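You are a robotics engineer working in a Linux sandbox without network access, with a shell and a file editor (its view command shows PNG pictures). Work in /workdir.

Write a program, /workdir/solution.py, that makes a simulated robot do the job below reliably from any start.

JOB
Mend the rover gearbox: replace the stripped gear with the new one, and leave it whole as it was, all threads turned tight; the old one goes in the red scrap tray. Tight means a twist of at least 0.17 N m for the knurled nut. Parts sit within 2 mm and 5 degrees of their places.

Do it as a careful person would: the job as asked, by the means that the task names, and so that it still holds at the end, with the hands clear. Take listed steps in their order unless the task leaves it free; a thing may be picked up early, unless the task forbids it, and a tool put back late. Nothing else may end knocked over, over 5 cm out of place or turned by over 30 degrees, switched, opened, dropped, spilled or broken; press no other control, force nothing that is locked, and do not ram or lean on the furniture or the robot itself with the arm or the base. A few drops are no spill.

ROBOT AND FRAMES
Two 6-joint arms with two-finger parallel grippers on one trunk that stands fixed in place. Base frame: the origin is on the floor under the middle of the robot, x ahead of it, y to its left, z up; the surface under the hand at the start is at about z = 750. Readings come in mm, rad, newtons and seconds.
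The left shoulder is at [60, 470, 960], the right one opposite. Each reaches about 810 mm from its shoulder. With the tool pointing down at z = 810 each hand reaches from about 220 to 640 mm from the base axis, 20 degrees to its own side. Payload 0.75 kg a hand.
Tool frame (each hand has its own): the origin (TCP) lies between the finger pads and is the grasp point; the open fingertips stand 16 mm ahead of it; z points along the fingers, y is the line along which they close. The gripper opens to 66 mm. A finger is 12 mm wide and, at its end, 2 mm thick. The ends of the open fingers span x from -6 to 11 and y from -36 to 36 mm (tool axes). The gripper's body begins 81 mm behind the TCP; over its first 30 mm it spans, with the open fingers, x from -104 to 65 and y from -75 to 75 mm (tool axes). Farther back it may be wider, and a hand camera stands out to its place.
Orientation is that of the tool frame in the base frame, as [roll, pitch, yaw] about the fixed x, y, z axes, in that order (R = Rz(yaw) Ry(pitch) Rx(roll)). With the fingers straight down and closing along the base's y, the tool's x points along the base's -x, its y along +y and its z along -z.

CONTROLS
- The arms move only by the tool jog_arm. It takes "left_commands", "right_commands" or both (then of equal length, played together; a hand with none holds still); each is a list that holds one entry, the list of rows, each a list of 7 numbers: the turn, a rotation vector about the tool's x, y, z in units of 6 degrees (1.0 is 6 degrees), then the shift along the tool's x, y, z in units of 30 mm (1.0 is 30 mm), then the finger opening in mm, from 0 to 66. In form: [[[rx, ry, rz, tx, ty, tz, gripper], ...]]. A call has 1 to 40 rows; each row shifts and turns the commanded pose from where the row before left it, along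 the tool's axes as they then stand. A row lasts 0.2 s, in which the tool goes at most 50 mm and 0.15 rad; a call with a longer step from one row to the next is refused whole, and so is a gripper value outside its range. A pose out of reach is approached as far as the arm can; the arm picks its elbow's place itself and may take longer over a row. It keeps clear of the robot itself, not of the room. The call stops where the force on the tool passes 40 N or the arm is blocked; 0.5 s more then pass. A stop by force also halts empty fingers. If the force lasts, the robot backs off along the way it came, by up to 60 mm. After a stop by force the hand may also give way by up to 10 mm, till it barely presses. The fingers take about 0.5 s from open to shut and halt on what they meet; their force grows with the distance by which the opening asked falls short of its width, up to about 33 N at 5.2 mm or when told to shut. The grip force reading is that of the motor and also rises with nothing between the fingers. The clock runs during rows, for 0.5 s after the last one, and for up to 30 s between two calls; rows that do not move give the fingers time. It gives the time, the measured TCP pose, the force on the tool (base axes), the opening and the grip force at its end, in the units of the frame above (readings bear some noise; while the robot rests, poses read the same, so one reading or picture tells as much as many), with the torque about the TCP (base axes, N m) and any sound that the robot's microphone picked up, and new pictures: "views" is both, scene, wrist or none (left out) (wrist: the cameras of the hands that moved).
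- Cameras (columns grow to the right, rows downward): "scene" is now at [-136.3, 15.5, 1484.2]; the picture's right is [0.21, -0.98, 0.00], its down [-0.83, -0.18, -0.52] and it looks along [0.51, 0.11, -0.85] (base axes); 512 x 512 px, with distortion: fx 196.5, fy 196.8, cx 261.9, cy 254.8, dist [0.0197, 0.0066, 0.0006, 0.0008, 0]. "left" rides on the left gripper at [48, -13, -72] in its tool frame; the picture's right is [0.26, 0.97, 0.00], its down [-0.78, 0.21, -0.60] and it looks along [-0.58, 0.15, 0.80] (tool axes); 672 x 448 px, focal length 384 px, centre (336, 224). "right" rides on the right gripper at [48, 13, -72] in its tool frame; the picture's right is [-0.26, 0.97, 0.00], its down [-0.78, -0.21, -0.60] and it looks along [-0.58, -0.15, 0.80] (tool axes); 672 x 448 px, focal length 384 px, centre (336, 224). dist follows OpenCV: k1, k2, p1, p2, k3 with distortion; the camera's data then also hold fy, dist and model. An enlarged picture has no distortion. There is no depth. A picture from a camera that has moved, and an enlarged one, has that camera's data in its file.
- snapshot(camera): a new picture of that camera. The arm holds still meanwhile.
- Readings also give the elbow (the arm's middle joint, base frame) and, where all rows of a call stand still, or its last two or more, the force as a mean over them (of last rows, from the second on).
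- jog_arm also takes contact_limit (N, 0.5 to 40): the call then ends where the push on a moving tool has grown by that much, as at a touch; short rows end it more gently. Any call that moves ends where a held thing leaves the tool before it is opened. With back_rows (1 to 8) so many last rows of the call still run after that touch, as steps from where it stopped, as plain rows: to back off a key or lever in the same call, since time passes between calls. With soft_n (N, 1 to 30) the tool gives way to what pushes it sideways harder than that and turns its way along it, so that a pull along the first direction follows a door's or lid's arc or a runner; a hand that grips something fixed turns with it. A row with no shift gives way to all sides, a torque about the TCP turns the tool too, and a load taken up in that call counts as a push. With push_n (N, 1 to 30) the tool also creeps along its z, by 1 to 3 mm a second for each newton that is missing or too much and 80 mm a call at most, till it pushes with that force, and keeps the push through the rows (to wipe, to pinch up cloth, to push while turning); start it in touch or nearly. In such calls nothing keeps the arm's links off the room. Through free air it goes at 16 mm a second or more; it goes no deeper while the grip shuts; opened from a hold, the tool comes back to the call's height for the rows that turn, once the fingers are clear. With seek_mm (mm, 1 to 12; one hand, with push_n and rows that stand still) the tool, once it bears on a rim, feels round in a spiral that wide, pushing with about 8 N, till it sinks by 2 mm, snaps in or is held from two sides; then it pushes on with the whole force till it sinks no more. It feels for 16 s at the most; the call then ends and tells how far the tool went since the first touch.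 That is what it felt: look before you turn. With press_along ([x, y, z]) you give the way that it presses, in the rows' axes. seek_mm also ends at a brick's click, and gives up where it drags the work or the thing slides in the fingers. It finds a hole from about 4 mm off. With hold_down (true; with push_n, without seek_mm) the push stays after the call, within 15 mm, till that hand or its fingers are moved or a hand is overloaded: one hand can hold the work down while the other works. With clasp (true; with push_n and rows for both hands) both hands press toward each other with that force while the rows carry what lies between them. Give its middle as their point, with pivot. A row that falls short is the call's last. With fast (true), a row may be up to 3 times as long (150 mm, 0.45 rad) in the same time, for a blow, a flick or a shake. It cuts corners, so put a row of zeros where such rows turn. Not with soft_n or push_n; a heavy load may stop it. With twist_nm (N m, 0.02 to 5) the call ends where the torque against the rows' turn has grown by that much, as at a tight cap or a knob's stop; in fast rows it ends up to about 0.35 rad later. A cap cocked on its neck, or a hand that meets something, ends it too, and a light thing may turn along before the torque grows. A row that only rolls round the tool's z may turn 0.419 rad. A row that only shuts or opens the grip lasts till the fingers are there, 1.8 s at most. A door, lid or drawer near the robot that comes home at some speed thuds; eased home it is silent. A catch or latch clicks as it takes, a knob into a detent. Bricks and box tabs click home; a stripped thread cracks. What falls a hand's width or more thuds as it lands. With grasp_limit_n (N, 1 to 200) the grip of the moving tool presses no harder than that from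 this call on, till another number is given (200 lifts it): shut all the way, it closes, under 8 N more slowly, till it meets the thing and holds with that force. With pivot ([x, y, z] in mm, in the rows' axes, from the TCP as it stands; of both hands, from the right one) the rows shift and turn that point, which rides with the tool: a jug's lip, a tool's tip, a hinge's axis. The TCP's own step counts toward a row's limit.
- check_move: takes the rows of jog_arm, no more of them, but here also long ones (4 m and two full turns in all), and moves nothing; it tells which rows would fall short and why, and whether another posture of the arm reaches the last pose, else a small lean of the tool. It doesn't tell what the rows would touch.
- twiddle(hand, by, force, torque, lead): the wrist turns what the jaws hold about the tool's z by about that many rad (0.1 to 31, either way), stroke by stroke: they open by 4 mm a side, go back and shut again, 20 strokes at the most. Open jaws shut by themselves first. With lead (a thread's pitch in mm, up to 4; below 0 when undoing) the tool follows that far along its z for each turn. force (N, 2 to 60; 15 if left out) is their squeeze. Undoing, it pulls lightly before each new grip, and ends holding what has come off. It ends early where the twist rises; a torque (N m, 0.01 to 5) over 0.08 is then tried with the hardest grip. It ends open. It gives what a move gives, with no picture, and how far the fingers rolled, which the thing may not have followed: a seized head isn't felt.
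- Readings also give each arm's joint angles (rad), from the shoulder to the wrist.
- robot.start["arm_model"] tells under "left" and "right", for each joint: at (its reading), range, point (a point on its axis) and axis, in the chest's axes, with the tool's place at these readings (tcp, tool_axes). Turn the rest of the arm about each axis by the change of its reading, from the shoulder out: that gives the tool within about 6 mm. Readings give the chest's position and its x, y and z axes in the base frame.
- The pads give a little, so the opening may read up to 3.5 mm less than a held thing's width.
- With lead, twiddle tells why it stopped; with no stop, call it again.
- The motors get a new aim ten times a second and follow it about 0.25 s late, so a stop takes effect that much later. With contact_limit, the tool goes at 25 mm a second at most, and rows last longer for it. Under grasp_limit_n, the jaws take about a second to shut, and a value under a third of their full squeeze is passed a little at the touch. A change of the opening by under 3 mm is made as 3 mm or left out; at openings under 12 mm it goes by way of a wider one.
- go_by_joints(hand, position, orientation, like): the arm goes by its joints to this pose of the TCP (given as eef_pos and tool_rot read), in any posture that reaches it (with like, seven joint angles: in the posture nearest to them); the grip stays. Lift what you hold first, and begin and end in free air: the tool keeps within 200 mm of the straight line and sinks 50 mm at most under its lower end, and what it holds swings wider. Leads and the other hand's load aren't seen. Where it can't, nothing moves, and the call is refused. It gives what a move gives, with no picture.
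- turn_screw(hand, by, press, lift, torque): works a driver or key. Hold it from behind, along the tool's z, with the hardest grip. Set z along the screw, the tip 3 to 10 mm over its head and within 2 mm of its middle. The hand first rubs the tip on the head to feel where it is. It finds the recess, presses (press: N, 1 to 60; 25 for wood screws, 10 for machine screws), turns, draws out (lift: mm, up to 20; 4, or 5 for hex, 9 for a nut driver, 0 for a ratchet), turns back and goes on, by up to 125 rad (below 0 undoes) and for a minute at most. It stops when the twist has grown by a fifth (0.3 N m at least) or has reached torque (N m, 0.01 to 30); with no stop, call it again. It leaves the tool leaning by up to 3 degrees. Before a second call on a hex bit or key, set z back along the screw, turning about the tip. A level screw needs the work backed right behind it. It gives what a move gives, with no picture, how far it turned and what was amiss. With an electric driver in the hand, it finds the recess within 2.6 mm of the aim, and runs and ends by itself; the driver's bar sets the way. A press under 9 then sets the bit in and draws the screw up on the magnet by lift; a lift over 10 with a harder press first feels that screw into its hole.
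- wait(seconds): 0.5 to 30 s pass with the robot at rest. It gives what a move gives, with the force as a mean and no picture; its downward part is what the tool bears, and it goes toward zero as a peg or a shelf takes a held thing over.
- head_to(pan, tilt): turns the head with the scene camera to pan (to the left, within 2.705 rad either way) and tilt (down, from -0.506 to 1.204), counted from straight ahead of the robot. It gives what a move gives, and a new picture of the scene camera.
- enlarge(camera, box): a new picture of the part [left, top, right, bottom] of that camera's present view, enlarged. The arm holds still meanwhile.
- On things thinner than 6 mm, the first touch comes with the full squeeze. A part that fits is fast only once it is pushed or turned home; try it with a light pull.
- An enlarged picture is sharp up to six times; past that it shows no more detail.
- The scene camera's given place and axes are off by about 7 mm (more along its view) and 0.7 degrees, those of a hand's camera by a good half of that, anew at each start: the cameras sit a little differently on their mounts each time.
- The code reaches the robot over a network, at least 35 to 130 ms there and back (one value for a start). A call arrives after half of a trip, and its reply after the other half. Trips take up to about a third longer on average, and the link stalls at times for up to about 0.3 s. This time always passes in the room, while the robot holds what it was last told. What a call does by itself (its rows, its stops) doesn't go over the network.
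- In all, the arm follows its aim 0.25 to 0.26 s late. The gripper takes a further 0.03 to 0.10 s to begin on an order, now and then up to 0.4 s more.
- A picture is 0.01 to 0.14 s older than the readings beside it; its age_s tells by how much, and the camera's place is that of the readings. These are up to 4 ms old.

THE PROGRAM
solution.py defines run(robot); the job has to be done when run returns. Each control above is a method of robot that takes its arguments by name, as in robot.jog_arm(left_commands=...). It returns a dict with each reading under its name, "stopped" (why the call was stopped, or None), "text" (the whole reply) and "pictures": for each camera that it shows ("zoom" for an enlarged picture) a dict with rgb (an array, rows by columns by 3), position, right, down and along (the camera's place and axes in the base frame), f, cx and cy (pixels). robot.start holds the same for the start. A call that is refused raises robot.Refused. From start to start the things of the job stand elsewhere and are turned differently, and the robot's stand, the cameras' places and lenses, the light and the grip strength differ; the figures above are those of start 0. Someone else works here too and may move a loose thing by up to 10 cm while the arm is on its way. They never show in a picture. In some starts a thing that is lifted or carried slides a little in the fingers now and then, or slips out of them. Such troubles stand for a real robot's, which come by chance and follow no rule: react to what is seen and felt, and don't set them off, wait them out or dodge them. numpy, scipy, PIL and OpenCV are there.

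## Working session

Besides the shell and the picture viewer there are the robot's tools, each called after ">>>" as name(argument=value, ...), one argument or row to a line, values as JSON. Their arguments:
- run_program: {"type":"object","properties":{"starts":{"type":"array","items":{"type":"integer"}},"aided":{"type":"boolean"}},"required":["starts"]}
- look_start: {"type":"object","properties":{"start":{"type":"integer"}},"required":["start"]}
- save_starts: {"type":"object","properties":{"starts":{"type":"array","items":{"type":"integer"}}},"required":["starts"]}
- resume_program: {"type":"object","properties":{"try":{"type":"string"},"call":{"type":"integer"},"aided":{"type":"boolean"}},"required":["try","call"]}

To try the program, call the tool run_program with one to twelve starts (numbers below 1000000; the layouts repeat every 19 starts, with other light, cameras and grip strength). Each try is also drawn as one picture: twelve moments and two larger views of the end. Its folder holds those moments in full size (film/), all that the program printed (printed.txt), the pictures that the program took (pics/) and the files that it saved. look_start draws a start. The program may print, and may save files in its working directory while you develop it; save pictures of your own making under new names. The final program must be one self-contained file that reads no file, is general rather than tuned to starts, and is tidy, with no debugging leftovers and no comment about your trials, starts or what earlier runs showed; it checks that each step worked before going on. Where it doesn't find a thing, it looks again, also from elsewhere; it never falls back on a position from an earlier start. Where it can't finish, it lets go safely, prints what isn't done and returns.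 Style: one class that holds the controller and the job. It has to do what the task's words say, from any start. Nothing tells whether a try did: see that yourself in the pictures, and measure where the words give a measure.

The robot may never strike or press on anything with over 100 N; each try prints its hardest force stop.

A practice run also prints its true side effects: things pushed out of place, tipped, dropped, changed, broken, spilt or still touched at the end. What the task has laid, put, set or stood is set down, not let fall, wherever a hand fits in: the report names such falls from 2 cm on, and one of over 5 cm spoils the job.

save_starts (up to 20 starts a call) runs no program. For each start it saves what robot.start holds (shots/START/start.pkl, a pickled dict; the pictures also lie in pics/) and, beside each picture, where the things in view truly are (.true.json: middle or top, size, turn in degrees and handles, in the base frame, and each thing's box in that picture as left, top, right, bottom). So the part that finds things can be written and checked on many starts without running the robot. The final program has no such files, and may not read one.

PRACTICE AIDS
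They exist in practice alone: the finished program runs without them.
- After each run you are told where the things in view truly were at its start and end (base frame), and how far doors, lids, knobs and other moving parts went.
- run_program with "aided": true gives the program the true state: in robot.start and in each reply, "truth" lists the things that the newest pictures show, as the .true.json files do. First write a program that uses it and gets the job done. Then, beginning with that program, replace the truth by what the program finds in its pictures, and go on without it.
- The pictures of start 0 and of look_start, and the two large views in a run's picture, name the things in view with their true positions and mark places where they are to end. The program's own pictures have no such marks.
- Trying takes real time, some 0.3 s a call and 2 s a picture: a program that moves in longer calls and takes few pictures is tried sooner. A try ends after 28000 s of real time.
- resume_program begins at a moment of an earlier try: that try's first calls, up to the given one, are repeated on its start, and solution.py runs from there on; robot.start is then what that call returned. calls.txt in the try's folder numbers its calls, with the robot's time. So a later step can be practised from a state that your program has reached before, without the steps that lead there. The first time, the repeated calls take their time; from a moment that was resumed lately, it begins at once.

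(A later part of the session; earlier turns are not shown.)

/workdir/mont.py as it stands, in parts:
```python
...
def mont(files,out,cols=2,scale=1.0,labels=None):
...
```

View /workdir/pics/m.png

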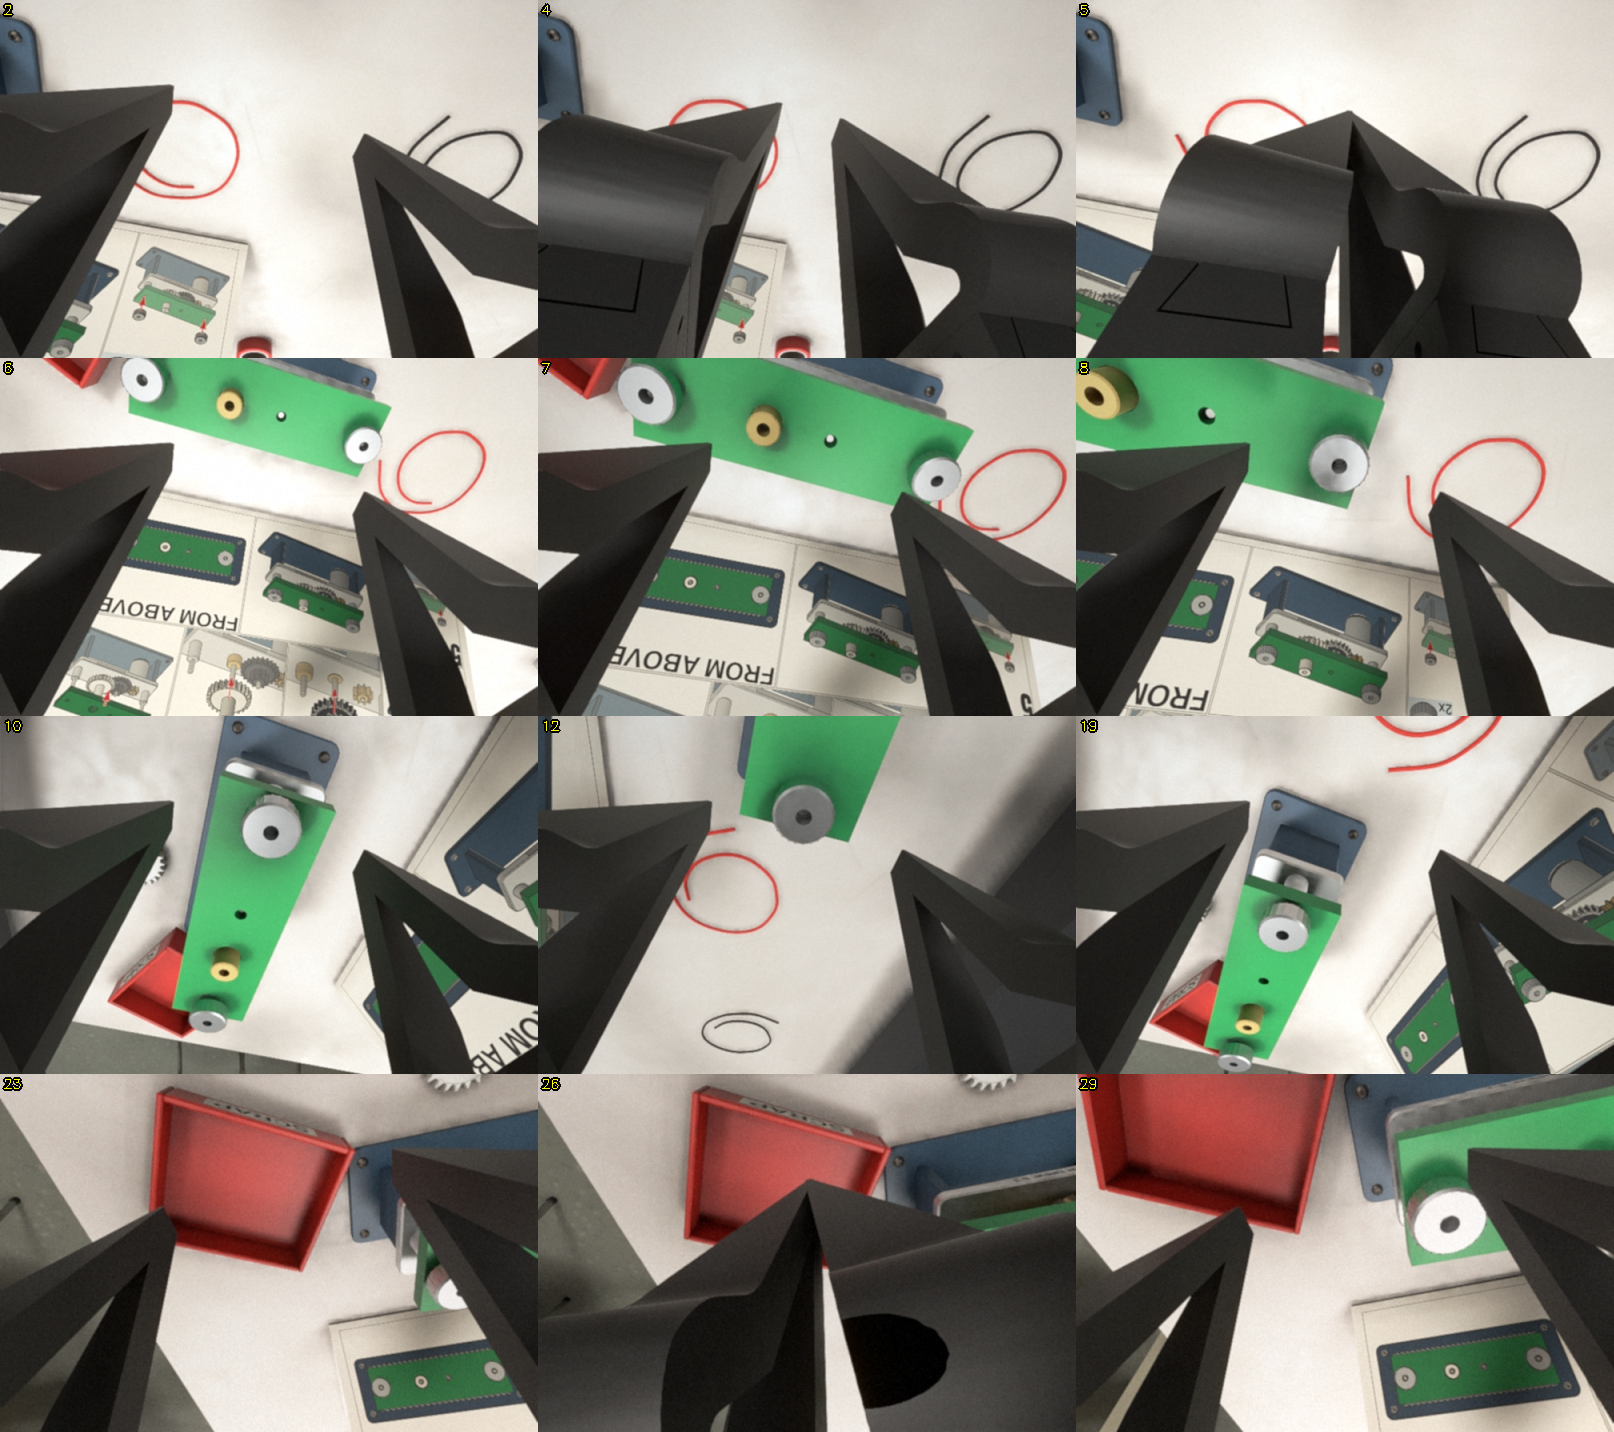

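```bash
cd /workdir; cat > dev/vis0.py <<'E'
import numpy as np, cv2
from scipy.spatial.transform import Rotation as Rot
def frame(R=np.eye(3),p=(0,0,0)):
    T=np.eye(4);T[:3,:3]=R;T[:3,3]=p;return T
def inv(T): return frame(T[:3,:3].T,-T[:3,:3].T@T[:3,3])
def expm(v): return frame(Rot.from_rotvec(v[:3]).as_matrix(),v[3:])
def logm(T): return np.r_[Rot.from_matrix(T[:3,:3]).as_rotvec(),T[:3,3]]
def app(T,P): return P@T[:3,:3].T+T[:3,3]
def campose(p):
    return frame(Rot.from_matrix(np.c_[p['right'],p['down'],p['along']]).as_matrix(),p['position'])
def toolpose(o,h): return frame(Rot.from_euler('xyz',o[h+'_tool_rot']).as_matrix(),o[h+'_eef_pos'])
def proj(pic,Pc):
    return Pc[:,:2]/np.maximum(Pc[:,2:],1)*pic['f']+[pic['cx']-.5,pic['cy']-.5]
def seg(a,b,n):
    a=np.array(a,float);b=np.array(b,float);t=(np.arange(n)[:,None]+.5)/n
    return a+(b-a)*t,np.tile((b-a)/np.linalg.norm(b-a),(n,1))
def circ(x,y,z,r,n):
    a=np.arange(n)*2*np.pi/n
    return np.c_[x+r*np.cos(a),y+r*np.sin(a),np.full(n,z)],np.c_[-np.sin(a),np.cos(a),0*a]
def rect(hx,hy,z,nx,ny,cut=0):
    s=[seg((hx,-hy+cut,z),(hx,hy-cut,z),ny),seg((hx-cut,hy,z),(-hx+cut,hy,z),nx),seg((-hx,hy-cut,z),(-hx,-hy+cut,z),ny),seg((-hx+cut,-hy,z),(hx-cut,-hy,z),nx)]
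    return np.vstack([a for a,b in s]),np.vstack([b for a,b in s])
def hidden(P,eye,solids,shrink=.4):
    D=eye-P;out=np.zeros(len(P),bool)
    D=np.where(np.abs(D)<1e-9,1e-9,D)
    for s in solids:
        if s[0]=='box':
            lo=np.array(s[1])+shrink;hi=np.array(s[2])-shrink
            a=(lo-P)/D;b=(hi-P)/D
            t0=np.minimum(a,b).max(1);t1=np.maximum(a,b).min(1)
        else:
            _,x,y,r,z0,z1=s
            a=(z0+shrink-P[:,2])/D[:,2];b=(z1-shrink-P[:,2])/D[:,2]
            q=P[:,:2]-[x,y];A=(D[:,:2]**2).sum(1);B=(q*D[:,:2]).sum(1);C=(q**2).sum(1)-(r-shrink)**2
            disc=B*B-A*C;rt=np.sqrt(np.maximum(disc,0))
            t0=np.maximum(np.minimum(a,b),(-B-rt)/A);t1=np.where(disc>0,np.minimum(np.maximum(a,b),(-B+rt)/A),-1)
        out|=(t1>np.maximum(t0,0))&(t0<1)
    return out
def prep(rgb): return cv2.GaussianBlur(np.sqrt(rgb.astype(np.float32)+6)*16,(0,0),.7)
def profiles(img,uv,nrm,reach):
    t=np.arange(-reach-1,reach+1.01,.5);tan=nrm[:,::-1]*[1,-1]
    acc=0
    for k in (-1.5,0,1.5):
        m=(uv+k*tan)[:,None]+t[None,:,None]*nrm[:,None]
        acc=acc+cv2.remap(img,m.astype(np.float32),None,cv2.INTER_LINEAR,borderMode=cv2.BORDER_REPLICATE)/3
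    g=np.linalg.norm(acc[:,4:]-acc[:,:-4],axis=2)/2
    return t[2:-2],g
def peaks(t,g,k=4,floor=3):
    c=g[:,1:-1];l=g[:,:-2];r=g[:,2:]
    s=np.where((c>l)&(c>=r)&(c>floor),c,0)
    i=np.argsort(-s,1)[:,:k];tk=lambda a:np.take_along_axis(a,i,1)
    off=t[1:-1][i]+.25*(tk(l)-tk(r))/np.minimum(tk(l)-2*tk(c)+tk(r),-1e-6)
    return off,tk(s)
def geom(pic,T,P,Tn):
    Pc=app(T,P);uv=proj(pic,Pc);d=proj(pic,Pc+.1*Tn@T[:3,:3].T)-uv
    d/=np.linalg.norm(d,axis=1,keepdims=True)+1e-12
    return Pc,uv,d[:,::-1]*[1,-1]
def usable(pic,T,P,solids,mask):
    Pc=app(T,P);uv=proj(pic,Pc);H,W=pic['rgb'].shape[:2]
    ok=(Pc[:,2]>20)&(uv[:,0]>4)&(uv[:,0]<W-5)&(uv[:,1]>4)&(uv[:,1]<H-5)&~hidden(P,inv(T)[:3,3],solids)
    if mask is not None:
        i=np.clip(uv.round().astype(int),0,[W-1,H-1]);ok&=mask[i[:,1],i[:,0]]==0
    return ok
def fit(pic,img,T,P,Tn,solids,mask,reaches=(12,6,3,2),prior=(.1,10)):
    T0=T.copy()
    for reach in reaches:
        ok=usable(pic,T,P,solids,mask);p=P[ok]
        Pc,uv,n=geom(pic,T,p,Tn[ok])
        off,st=peaks(*profiles(img,uv,n,reach))
        for sig in (reach*.6,reach*.45,reach*.3,reach*.3):
            Pc=app(T,p);d=((proj(pic,Pc)-uv)*n).sum(1)
            e=off-d[:,None];sc=np.minimum(st,20)/20/(1+(e/sig)**2)**2
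            b=sc.argmax(1);ar=np.arange(len(b));e=e[ar,b];w=sc[ar,b]
            g=np.c_[n,-(n*Pc[:,:2]).sum(1)/Pc[:,2]]*pic['f']/Pc[:,2:]
            g=g@T[:3,:3];Jm=np.c_[np.cross(p,g),g]
            L=np.diag([1/prior[0]**2]*3+[1/prior[1]**2]*3)
            H=Jm.T@(Jm*w[:,None])+L
            T=T@expm(np.linalg.solve(H,Jm.T@(w*e)-L@logm(inv(T0)@T)))
    return T,dict(ok=ok,e=e,w=w,uv=uv+n*off[ar,b][:,None],n=n,H=H)
def coarse(pic,img,T,P,Tn,solids,mask,reach=50,rolls=(-6,-4,-2,0,2,4,6)):
    small=cv2.GaussianBlur(img,(0,0),1.5)
    gx=cv2.Sobel(small,cv2.CV_32F,1,0)/8;gy=cv2.Sobel(small,cv2.CV_32F,0,1)/8
    maps=[]
    for k in range(8):
        a=k*np.pi/8;m=np.linalg.norm(gx*np.cos(a)+gy*np.sin(a),axis=2);o=np.linalg.norm(-gx*np.sin(a)+gy*np.cos(a),axis=2)
        m=np.clip(m-o,0,8)
        if mask is not None: m[mask>0]=0
        maps.append(cv2.GaussianBlur(cv2.dilate(m,np.ones((3,3))),(0,0),1.5))
    maps=np.array(maps);H,W=img.shape[:2];best=(-1,)
    ok=~hidden(P,inv(T)[:3,3],solids);p=P[ok][::2];tn=Tn[ok][::2]
    g=np.arange(-reach,reach+1,4)/pic['f']
    for r in rolls:
        Rs=Rot.from_rotvec([[a,b,np.radians(r)] for a in g for b in g]).as_matrix()
        Pc,uv,n=geom(pic,frame(Rs[len(Rs)//2])@T,p,tn);k=np.round(np.arctan2(n[:,1],n[:,0])/(np.pi/8)).astype(int)%8
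        Q=np.einsum('rij,nj->rni',Rs,app(T,p));u=proj(pic,Q.reshape(-1,3)).reshape(len(Rs),-1,2).round().astype(int)
        ins=(u[...,0]>=0)&(u[...,0]<W)&(u[...,1]>=0)&(u[...,1]<H)
        s=(maps[k[None],u[...,1].clip(0,H-1),u[...,0].clip(0,W-1)]*ins).sum(1)
        if s.max()>best[0]: best=(s.max(),Rs[s.argmax()])
    return frame(best[1])@T
def draw(pic,T,P,solids,info=None,scale=1,im=None,col=(0,0,255)):
    if im is None: im=cv2.resize(pic['rgb'][:,:,::-1].copy(),None,fx=scale,fy=scale,interpolation=cv2.INTER_CUBIC)
    ok=usable(pic,T,P,solids,None)
    for u in proj(pic,app(T,P[ok])): cv2.circle(im,tuple((((u+.5)*scale-.5)*16).round().astype(int)),12,col,-1,cv2.LINE_AA,4)
    return im
E
cat > dev/t1.py <<'E'
import sys,pickle;sys.path[:0]=['/workdir','/workdir/dev']
from vis0 import *;from mont import mont
np.set_printoptions(suppress=True,linewidth=200)
cur=[rect(26,84,99,16,50),circ(0,15,99,3,12),circ(0,-20,112,8,24),circ(0,-20,112,3,12)]
for y in (72,-72): cur+=[circ(0,y,113,11.3,30),circ(0,y,113,3,12)]
P=np.vstack([c[0] for c in cur]);Tn=np.vstack([c[1] for c in cur])
sol=[('box',(-26,-84,89),(26,84,99)),('cyl',0,72,12.5,99,112.5),('cyl',0,-72,12.5,99,112.5),('cyl',0,-20,8,99,112)]
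out={}
for s in (1,4,8):
    L=pickle.load(open(f'runs/005_start{s}/log.pkl','rb'));G=frame(p=(370,45,750));ims=[]
    for i,o in enumerate(L):
        if i<6 or 22<=i<=26: continue
        h=o['hand'];pic=o['pictures'][h];img=prep(pic['rgb'])
        mask=cv2.dilate(cv2.morphologyEx((pic['rgb'].max(2)<75).astype(np.uint8),cv2.MORPH_OPEN,np.ones((25,25))),np.ones((9,9)))
        T0=inv(campose(pic))@G
        T=coarse(pic,img,T0,P,Tn,sol,mask)
        T,inf=fit(pic,img,T,P,Tn,sol,mask,(12,8,6,3,2))
        C=G@inv(T);Cr=campose(pic)
        tool=toolpose(o,h);tt=C@inv(Cr)@tool
        print(s,i,h[0],'rot',np.degrees(logm(C@inv(Cr))[:3]).round(1),'tcp',(tt[:3,3]-tool[:3,3]).round(1),len(inf['w']),inf['w'].mean().round(2))
        out[s,i]=(T,inf['w'].mean(),len(inf['w']))
        ims.append(draw(pic,T,P,sol))
    if s==4: mont([ims[k] for k in (0,1,2,4,11,12)],'pics/m.png',2)
pickle.dump(out,open('dev/poses1.pkl','wb'))
E
time python3 dev/t1.py | awk 'NR<=64'
```

```text
1 6 l rot [1.  5.7 2.1] tcp [-1.8 10.5  7.1] 235 0.57
1 7 l rot [3.7 1.7 4.4] tcp [-3.6  1.5 -1.7] 217 0.32
1 8 l rot [1.  3.5 4.1] tcp [-2.2  8.5  1.8] 105 0.55
1 9 l rot [0.7 2.2 3.9] tcp [ 1.3  9.3 -4.9] 102 0.63
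1 10 l rot [0.9 1.1 3.8] tcp [-0.5  2.9  2.8] 256 0.34
1 11 l rot [-0.3  5.4  3.5] tcp [-0.6  5.1  5.8] 81 0.59
1 12 l rot [-0.9  5.8  3.6] tcp [4.1 4.2 5.5] 77 0.65
1 13 l rot [-1.   6.3  2.9] tcp [6.  8.4 0.3] 110 0.56
1 14 l rot [0.5 4.3 3.2] tcp [-2.8 10.4  2.9] 166 0.58
1 15 l rot [3.8 6.7 1.7] tcp [ 5.9  8.  -4.6] 206 0.32
1 16 l rot [-1.2  4.6  2.2] tcp [ 2.4 15.6 -0.7] 161 0.52
1 17 l rot [1.  4.8 4.8] tcp [ 0.9 16.5 -1.2] 163 0.76
1 18 l rot [1.1 5.7 3.6] tcp [-0.8 11.6  8. ] 163 0.65
1 19 l rot [1.3 3.8 4.2] tcp [-0.   5.9  8.7] 249 0.37
1 20 l rot [1.1 4.7 1.5] tcp [ 0.2 11.6  6.1] 167 0.62
1 21 l rot [0.5 4.  3.4] tcp [-3.3  9.9  2.5] 154 0.53
1 27 r rot [ 0.8 -0.3 -0.6] tcp [ 5.6  2.5 -4.9] 198 0.59
1 28 r rot [ 0.8 -0.6 -0.7] tcp [ 5.9  2.6 -5.2] 126 0.57
1 29 r rot [ 0.1  1.7 -1. ] tcp [ 7.3  3.5 -4.9] 74 0.53
1 30 r rot [ 0.9 -0.8 -0.7] tcp [ 5.  -2.5 -5.3] 60 0.47
1 31 r rot [-0.4 -0.  -0.9] tcp [ 0.7 -4.8 -3.7] 48 0.61
1 32 r rot [ 4.  -0.   1.9] tcp [ 4.3  7.4 -6.3] 147 0.44
1 33 r rot [ 0.3 -0.1 -0.7] tcp [-2.5  9.1 -4.7] 215 0.68
1 34 r rot [ 0.1  0.5 -0.8] tcp [-4.4 -5.1 -6.3] 79 0.55
1 35 r rot [ 0.5 -0.2 -0.9] tcp [-4.2 -5.  -4.9] 80 0.5
1 36 r rot [ 0.5 -0.  -0.9] tcp [-4.  -5.1 -4.9] 80 0.52
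1 37 r rot [5.5 3.4 1.3] tcp [-4.3  4.9  7.2] 36 0.12
1 38 r rot [ 0.5 -0.7 -0.4] tcp [-2.  12.7 -6. ] 225 0.53
1 39 r rot [ 1.1 -1.3 -0.3] tcp [-1.7 12.6 -9.8] 179 0.52
1 40 r rot [ 0.4 -0.5 -1. ] tcp [-8.3  0.6 -3.8] 172 0.63
1 41 r rot [ 0.2 -0.6 -0.7] tcp [-6.6  7.1 -5.7] 256 0.61
1 42 r rot [ 0.4 -0.3 -0.7] tcp [-3.2  8.4 -4.7] 253 0.6
4 6 l rot [-1.4 -0.9  1. ] tcp [-3.2 11.3  1.3] 215 0.35
4 7 l rot [-0.4  0.9  1.4] tcp [0.2 3.9 5.7] 209 0.4
4 8 l rot [ 2.2 -0.7  2.4] tcp [-0.3  2.6  4.2] 110 0.43
4 9 l rot [-0.7 -0.1  1.4] tcp [0.6 4.2 4.5] 126 0.73
4 10 l rot [-1.9 -3.9  1.1] tcp [-1.5  2.4 -0.1] 256 0.39
4 11 l rot [-0.2  1.4  1.9] tcp [0.3 2.9 7.9] 81 0.57
4 12 l rot [-1.1  5.8  2.2] tcp [ 2.   7.6 -2.3] 76 0.48
4 13 l rot [0.4 2.7 1.6] tcp [3.  2.9 4.6] 112 0.58
4 14 l rot [ 2.1 -0.1  2.7] tcp [-0.1  2.5  3.1] 160 0.46
4 15 l rot [-0.8  2.8  2.2] tcp [2.2 0.6 0.8] 205 0.41
4 16 l rot [-2.   0.2  0.4] tcp [1.7 5.5 2.3] 150 0.5
4 17 l rot [0.2 1.4 2.2] tcp [-1.7  4.8  6.7] 159 0.69
4 18 l rot [0.  1.8 1.6] tcp [0.1 4.6 9.7] 173 0.63
4 19 l rot [0.5 1.1 2.1] tcp [0.4 4.6 8.6] 251 0.55
4 20 l rot [-4.1  1.   0.1] tcp [ 1.7 17.6  5.1] 181 0.52
4 21 l rot [ 3.  -0.1  3.2] tcp [-0.1  1.1  3.6] 139 0.47
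4 27 r rot [2.  1.3 4.5] tcp [ 8.1 -5.5 -5.6] 217 0.48
4 28 r rot [1.8 1.1 3.9] tcp [ 7.  -5.1 -6.2] 142 0.5
4 29 r rot [0.6 0.2 3. ] tcp [ 5.9 -4.9 -6.7] 83 0.51
4 30 r rot [1.  0.3 2.2] tcp [ 1.9 -8.3 -9.4] 56 0.45
4 31 r rot [0.1 1.6 3.3] tcp [-4.1 -6.9 -4.9] 41 0.59
4 32 r rot [1.8 1.  3.2] tcp [ 6.8  0.2 -6.5] 177 0.59
4 33 r rot [1.8 1.  3.4] tcp [ 3.8  4.9 -6.5] 214 0.55
4 34 r rot [1.7 3.2 3.4] tcp [-6.3 -4.6 -8.4] 74 0.63
4 35 r rot [1.9 3.2 3.4] tcp [-6.2 -4.5 -8.4] 74 0.63
4 36 r rot [1.9 3.2 3.4] tcp [-6.1 -4.6 -8.4] 74 0.62
4 37 r rot [9.  0.6 3.1] tcp [-1.7  6.8  7.8] 36 0.34
4 38 r rot [ 2.2 -1.   2.9] tcp [ 4.1  8.8 -4.3] 205 0.53
4 39 r rot [2.2 0.2 3.4] tcp [ 2.9  8.2 -9.7] 169 0.54
4 40 r rot [1.4 1.8 3.9] tcp [-5.   3.8 -5.7] 167 0.55
4 41 r rot [2.3 1.  4.4] tcp [ -0.7   3.7 -13.7] 223 0.47
4 42 r rot [1.5 1.1 3.6] tcp [ 3.   5.3 -5.3] 256 0.56
real	0m27.829s
user	0m26.994s
sys	0m0.876s
```

View /workdir/pics/m.png

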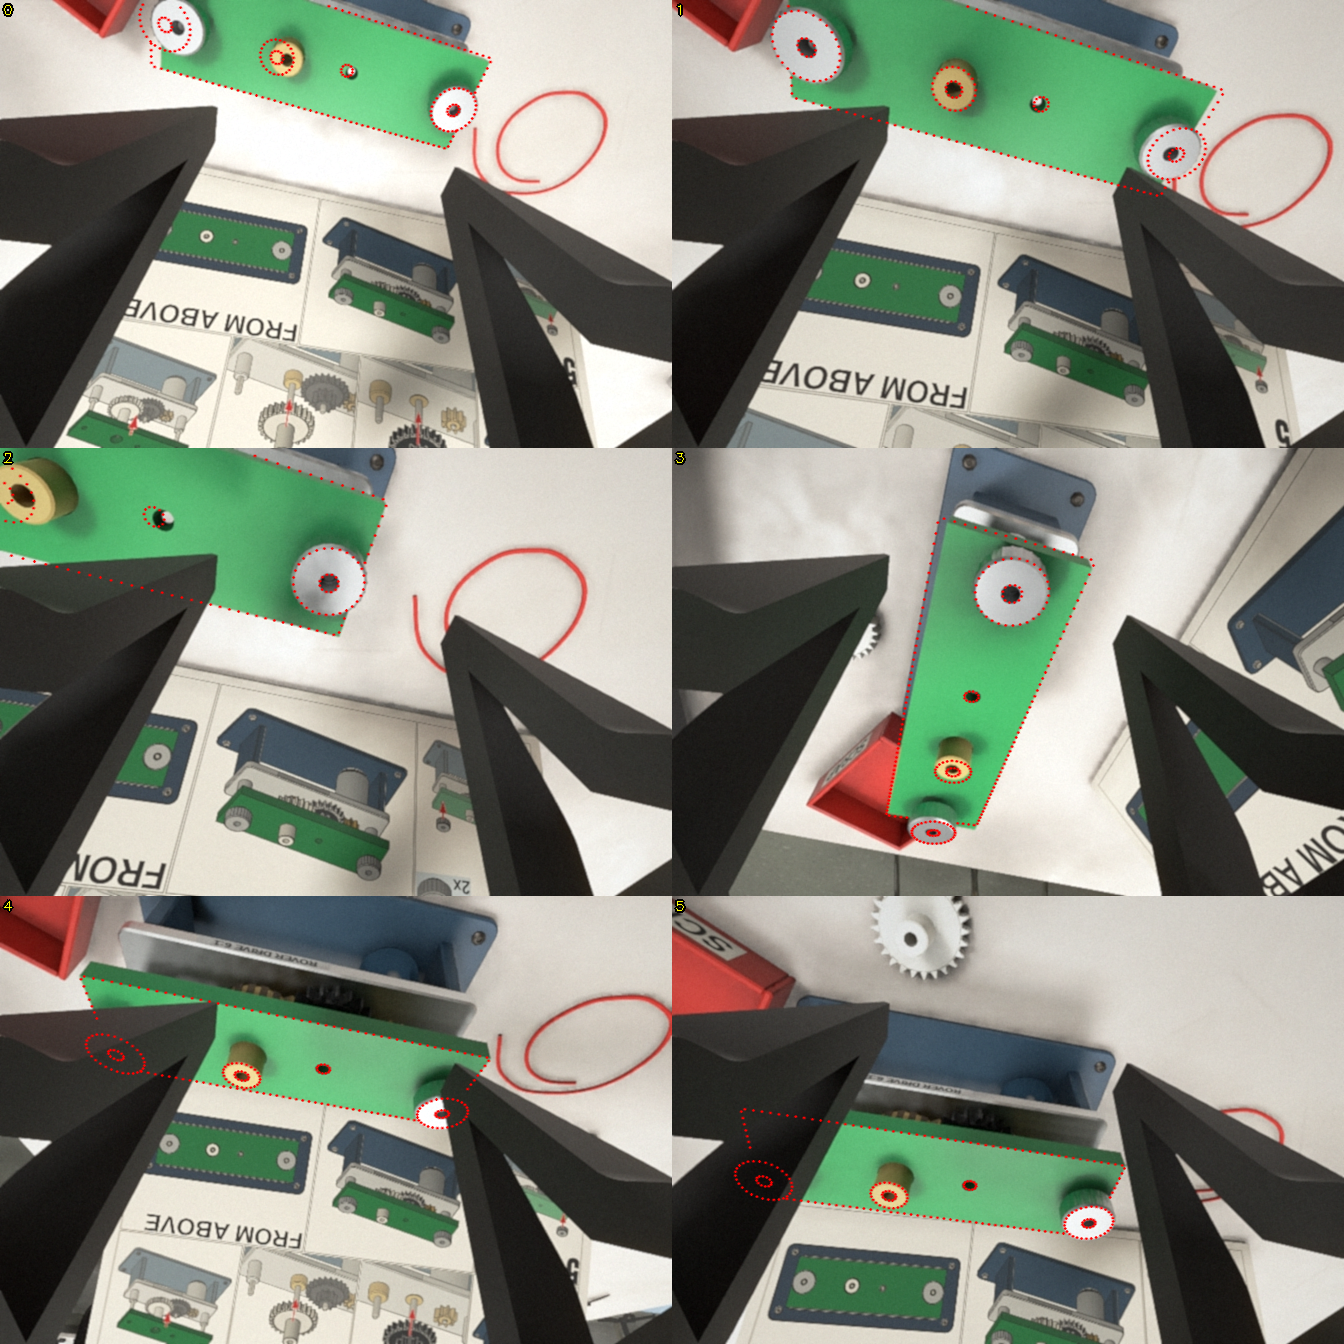

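```bash
cd /workdir; cat >> dev/vis0.py <<'E'
def search(pic,img,T,P,Tn,solids,mask,reach=52,rolls=(-6,-3,0,3,6),depths=(-12,-6,0,6,12),keep=6):
    small=cv2.GaussianBlur(img,(0,0),1.2)
    gx=cv2.Sobel(small,cv2.CV_32F,1,0)/8;gy=cv2.Sobel(small,cv2.CV_32F,0,1)/8
    maps=[]
    for k in range(8):
        a=k*np.pi/8;m=np.linalg.norm(gx*np.cos(a)+gy*np.sin(a),axis=2);o=np.linalg.norm(-gx*np.sin(a)+gy*np.cos(a),axis=2)
        m=np.clip(m-o,0,8)
        if mask is not None: m[mask>0]=0
        maps.append(cv2.GaussianBlur(cv2.dilate(m,np.ones((3,3))),(0,0),1.5))
    maps=np.array(maps);H,W=img.shape[:2];c=[]
    ok=~hidden(P,inv(T)[:3,3],solids);p=P[ok][::2];tn=Tn[ok][::2]
    g=np.arange(-reach,reach+1,4)/pic['f'];G=Rot.from_rotvec([[a,b,0] for a in g for b in g]).as_matrix()
    for r in rolls:
      for dz in depths:
        T1=expm([0,0,np.radians(r),0,0,0])@T@frame(p=(0,0,dz))
        Pc,uv,n=geom(pic,T1,p,tn);k=np.round(np.arctan2(n[:,1],n[:,0])/(np.pi/8)).astype(int)%8
        Q=Pc@G.transpose(0,2,1);u=proj(pic,Q.reshape(-1,3)).reshape(len(G),-1,2).round().astype(int)
        ins=(u[...,0]>=0)&(u[...,0]<W)&(u[...,1]>=0)&(u[...,1]<H)
        s=(maps[k[None],u[...,1].clip(0,H-1),u[...,0].clip(0,W-1)]*ins).sum(1)
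        c.append((s.max(),frame(G[s.argmax()])@T1))
    c.sort(key=lambda a:-a[0])
    r=[fit(pic,img,t,P,Tn,solids,mask,(12,8,8,5,3,2)) for _,t in c[:keep]]
    return max(r,key=lambda a:a[1]['w'].sum())
E
sed -i 's/T=coarse(pic,img,T0,P,Tn,sol,mask)/T,inf=search(pic,img,T0,P,Tn,sol,mask)/; /T,inf=fit(/d' dev/t1.py; time python3 dev/t1.py | awk 'NR<=48' | cut -c1-70 | paste - -
cat > dev/t2.py <<'E'
import sys,pickle;sys.path[:0]=['/workdir','/workdir/dev']
from vis0 import *;from mont import mont
out=pickle.load(open('dev/poses1.pkl','rb'))
L=pickle.load(open(f'runs/005_start1/log.pkl','rb'))
ims=[]
for i in (17,19,33,38):
    o=L[i];pic=o['pictures'][o['hand']];T=out[1,i][0]
    im=None
    for c,col in ((rect(40,100,5,20,40),(0,0,255)),(rect(28,88,60,20,40),(0,255,255)),(rect(26,84,89,20,40),(255,0,255))):
        im=draw(pic,T,c[0],[],scale=1.3,im=im,col=col)
    ims.append(im)
mont(ims,'pics/m.png',2)
E
python3 dev/t2.py
```

```text
1 6 l rot [1.  5.7 2.1] tcp [-1.7 10.5  7.1] 235 0.57	1 7 l rot [0.8 5.7 2.8] tcp [-1.2 10.1  6.8] 221 0.55
1 8 l rot [-0.2  6.1  3.4] tcp [-1.9  9.   6.8] 118 0.51	1 9 l rot [-1.7  3.5  2.4] tcp [-1.1 13.2  1.6] 108 0.66
1 10 l rot [0.6 1.2 3.8] tcp [-0.4  4.2  2.5] 256 0.36	1 11 l rot [-0.3  5.5  3.5] tcp [-0.5  5.2  5.9] 81 0.59
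1 12 l rot [-1.   5.7  3.6] tcp [4.  4.3 5.5] 77 0.65	1 13 l rot [-0.8  5.9  2.8] tcp [7.7 6.4 4.6] 112 0.64
1 14 l rot [0.4 6.  3.1] tcp [-1.8  9.6  7.2] 174 0.59	1 15 l rot [-0.5  4.6  3.3] tcp [ 6.5 15.2  5.5] 218 0.52
1 16 l rot [0.9 5.  3.5] tcp [ 0.4 15.7  3.6] 168 0.59	1 17 l rot [1.  4.8 4.8] tcp [ 0.9 16.4 -1.2] 163 0.77
1 18 l rot [1.1 5.8 3.6] tcp [-0.8 11.5  8. ] 164 0.65	1 19 l rot [1.3 3.8 4.2] tcp [-0.   5.9  8.7] 249 0.37
1 20 l rot [1.  4.8 1.5] tcp [ 0.5 11.7  6.3] 167 0.61	1 21 l rot [-0.1  6.2  3. ] tcp [-2.  10.2  7. ] 160 0.55
1 27 r rot [ 0.9 -0.3 -0.6] tcp [ 5.6  2.4 -4.9] 198 0.59	1 28 r rot [ 0.8 -0.7 -0.7] tcp [ 5.9  2.6 -5.3] 126 0.57
1 29 r rot [-0.3 -1.1 -1. ] tcp [ 7.5  3.6 -6.5] 72 0.57	1 30 r rot [ 0.9 -0.9 -0.7] tcp [ 5.  -2.5 -5.3] 60 0.47
1 31 r rot [-0.4 -0.  -0.9] tcp [ 0.7 -4.8 -3.8] 48 0.61	1 32 r rot [ 3.  -1.2  1.2] tcp [  6.7   9.9 -10.6] 138 0.57
1 33 r rot [ 0.3 -0.1 -0.8] tcp [-2.4  9.1 -4.7] 215 0.68	1 34 r rot [-0.6  3.6 -0.5] tcp [ -5.   -6.7 -15. ] 76 0.57
1 35 r rot [-0.4  3.9 -0.6] tcp [ -4.3  -7.  -15.2] 77 0.56	1 36 r rot [-0.4  3.9 -0.6] tcp [ -4.3  -7.1 -15.1] 77 0.55
1 37 r rot [7.  3.5 0.2] tcp [-6.4  7.7 20.3] 42 0.57	1 38 r rot [ 0.5 -0.7 -0.4] tcp [-2.  12.7 -6. ] 225 0.53
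1 39 r rot [ 1.2 -1.4 -0.2] tcp [ -1.6  12.7 -10. ] 179 0.52	1 40 r rot [ 0.4 -0.5 -1. ] tcp [-8.4  0.6 -3.8] 172 0.63
1 41 r rot [ 0.2 -0.7 -0.7] tcp [-6.7  7.1 -5.8] 256 0.61	1 42 r rot [ 0.4 -0.3 -0.7] tcp [-3.2  8.4 -4.7] 253 0.61
4 6 l rot [0.7 1.3 1.7] tcp [0.4 2.4 8.2] 219 0.53	4 7 l rot [0.8 1.4 2. ] tcp [0.1 2.6 8.1] 209 0.49
4 8 l rot [0.1 1.5 1.8] tcp [-0.2  3.5  8.7] 128 0.46	4 9 l rot [-0.7 -0.1  1.4] tcp [0.6 4.2 4.6] 126 0.73
4 10 l rot [0.3 0.8 1.9] tcp [0.9 4.7 7.9] 256 0.54	4 11 l rot [1.4 0.1 2.5] tcp [-0.2  2.5  5.4] 81 0.64
4 12 l rot [0.2 1.  1.7] tcp [0.6 1.9 8.6] 78 0.53	4 13 l rot [0.3 2.7 1.6] tcp [3.  3.  4.7] 112 0.58
4 14 l rot [-1.8  1.4  1. ] tcp [0.1 6.6 7.5] 183 0.48	4 15 l rot [0.5 1.  1.8] tcp [2.  3.9 8.1] 218 0.47
4 16 l rot [1.2 1.3 2.4] tcp [-0.3  4.7  7.7] 153 0.57	4 17 l rot [0.2 1.5 2.2] tcp [-1.7  4.7  6.8] 159 0.69
4 18 l rot [0.1 1.8 1.6] tcp [0.1 4.5 9.6] 173 0.63	4 19 l rot [0.5 1.1 2.1] tcp [0.4 4.6 8.7] 251 0.55
4 20 l rot [-4.   1.1  0.1] tcp [ 1.9 17.3  5.4] 181 0.53	4 21 l rot [-0.3  1.6  1.6] tcp [0.2 4.3 8.3] 143 0.5
real	0m33.153s
user	0m32.589s
sys	0m0.746s
```

View /workdir/pics/m.png

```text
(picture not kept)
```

```bash
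cd /workdir; cat > dev/t3.py <<'E'
import sys,pickle;sys.path[:0]=['/workdir','/workdir/dev']
from vis0 import *
from scipy.ndimage import maximum_filter
out=pickle.load(open('dev/poses1.pkl','rb'))
V=[]
for s,idx in ((1,(6,7,15,17,18,33,38,41,42)),(4,(7,10,15,17,18,19,33,38,42))):
    L=pickle.load(open(f'runs/005_start{s}/log.pkl','rb'))
    for i in idx:
        pic=L[i]['pictures'][L[i]['hand']]
        V.append((pic,prep(pic['rgb']),out[s,i][0]))
sol=[('box',(-26,-84,89),(26,84,99))]
def resp(P,Tn):
    tot=0
    for pic,img,T in V:
        ok=usable(pic,T,P,sol,None)
        if ok.sum()==0: continue
        Pc,uv,n=geom(pic,T,P[ok],Tn[ok]);t,g=profiles(img,uv,n,1)
        tot+=np.minimum(g[:,2],15).sum()
    return tot
def scan(name,f,A,B):
    S=np.array([[resp(*f(a,b)) for b in B] for a in A])
    m=(S==maximum_filter(S,5));i,j=np.nonzero(m);o=np.argsort(-S[i,j])[:5]
    print(name,[(float(A[i[k]]),float(B[j[k]]),int(S[i[k],j[k]])) for k in o])
def both(a,b): return np.vstack([a[0],b[0]]),np.vstack([a[1],b[1]])
scan('low end',lambda h,z:both(seg((-18,h,z),(18,h,z),10),seg((-18,-h,z),(18,-h,z),10)),np.arange(78,92,.5),np.arange(54,74,.5))
scan('low side',lambda h,z:both(seg((h,-70,z),(h,70,z),20),seg((-h,-70,z),(-h,70,z),20)),np.arange(22,34,.5),np.arange(54,74,.5))
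scan('base end',lambda h,z:both(seg((-28,h,z),(28,h,z),10),seg((-28,-h,z),(28,-h,z),10)),np.arange(92,104,.5),np.arange(-3,10,.5))
scan('base side',lambda h,z:both(seg((h,-85,z),(h,85,z),20),seg((-h,-85,z),(-h,85,z),20)),np.arange(34,44,.5),np.arange(-3,10,.5))
E
python3 dev/t3.py
```

```text
low end [(83.0, 66.5, 1316), (83.5, 58.5, 1308), (80.5, 62.0, 1129), (85.0, 70.5, 1080), (79.5, 55.5, 928)]
low side [(28.5, 69.0, 3670), (28.5, 59.0, 3292), (28.5, 65.5, 3167), (28.0, 73.5, 2848), (25.5, 54.0, 2708)]
base end [(100.5, 3.5, 1331), (100.5, 5.5, 1291), (99.0, 7.0, 1249), (97.5, -1.0, 663), (94.5, 1.5, 547)]
base side [(40.0, 0.5, 4380), (40.0, 4.5, 4154), (43.5, 0.0, 1865), (43.0, 8.0, 1651), (34.5, 1.5, 1233)]
```

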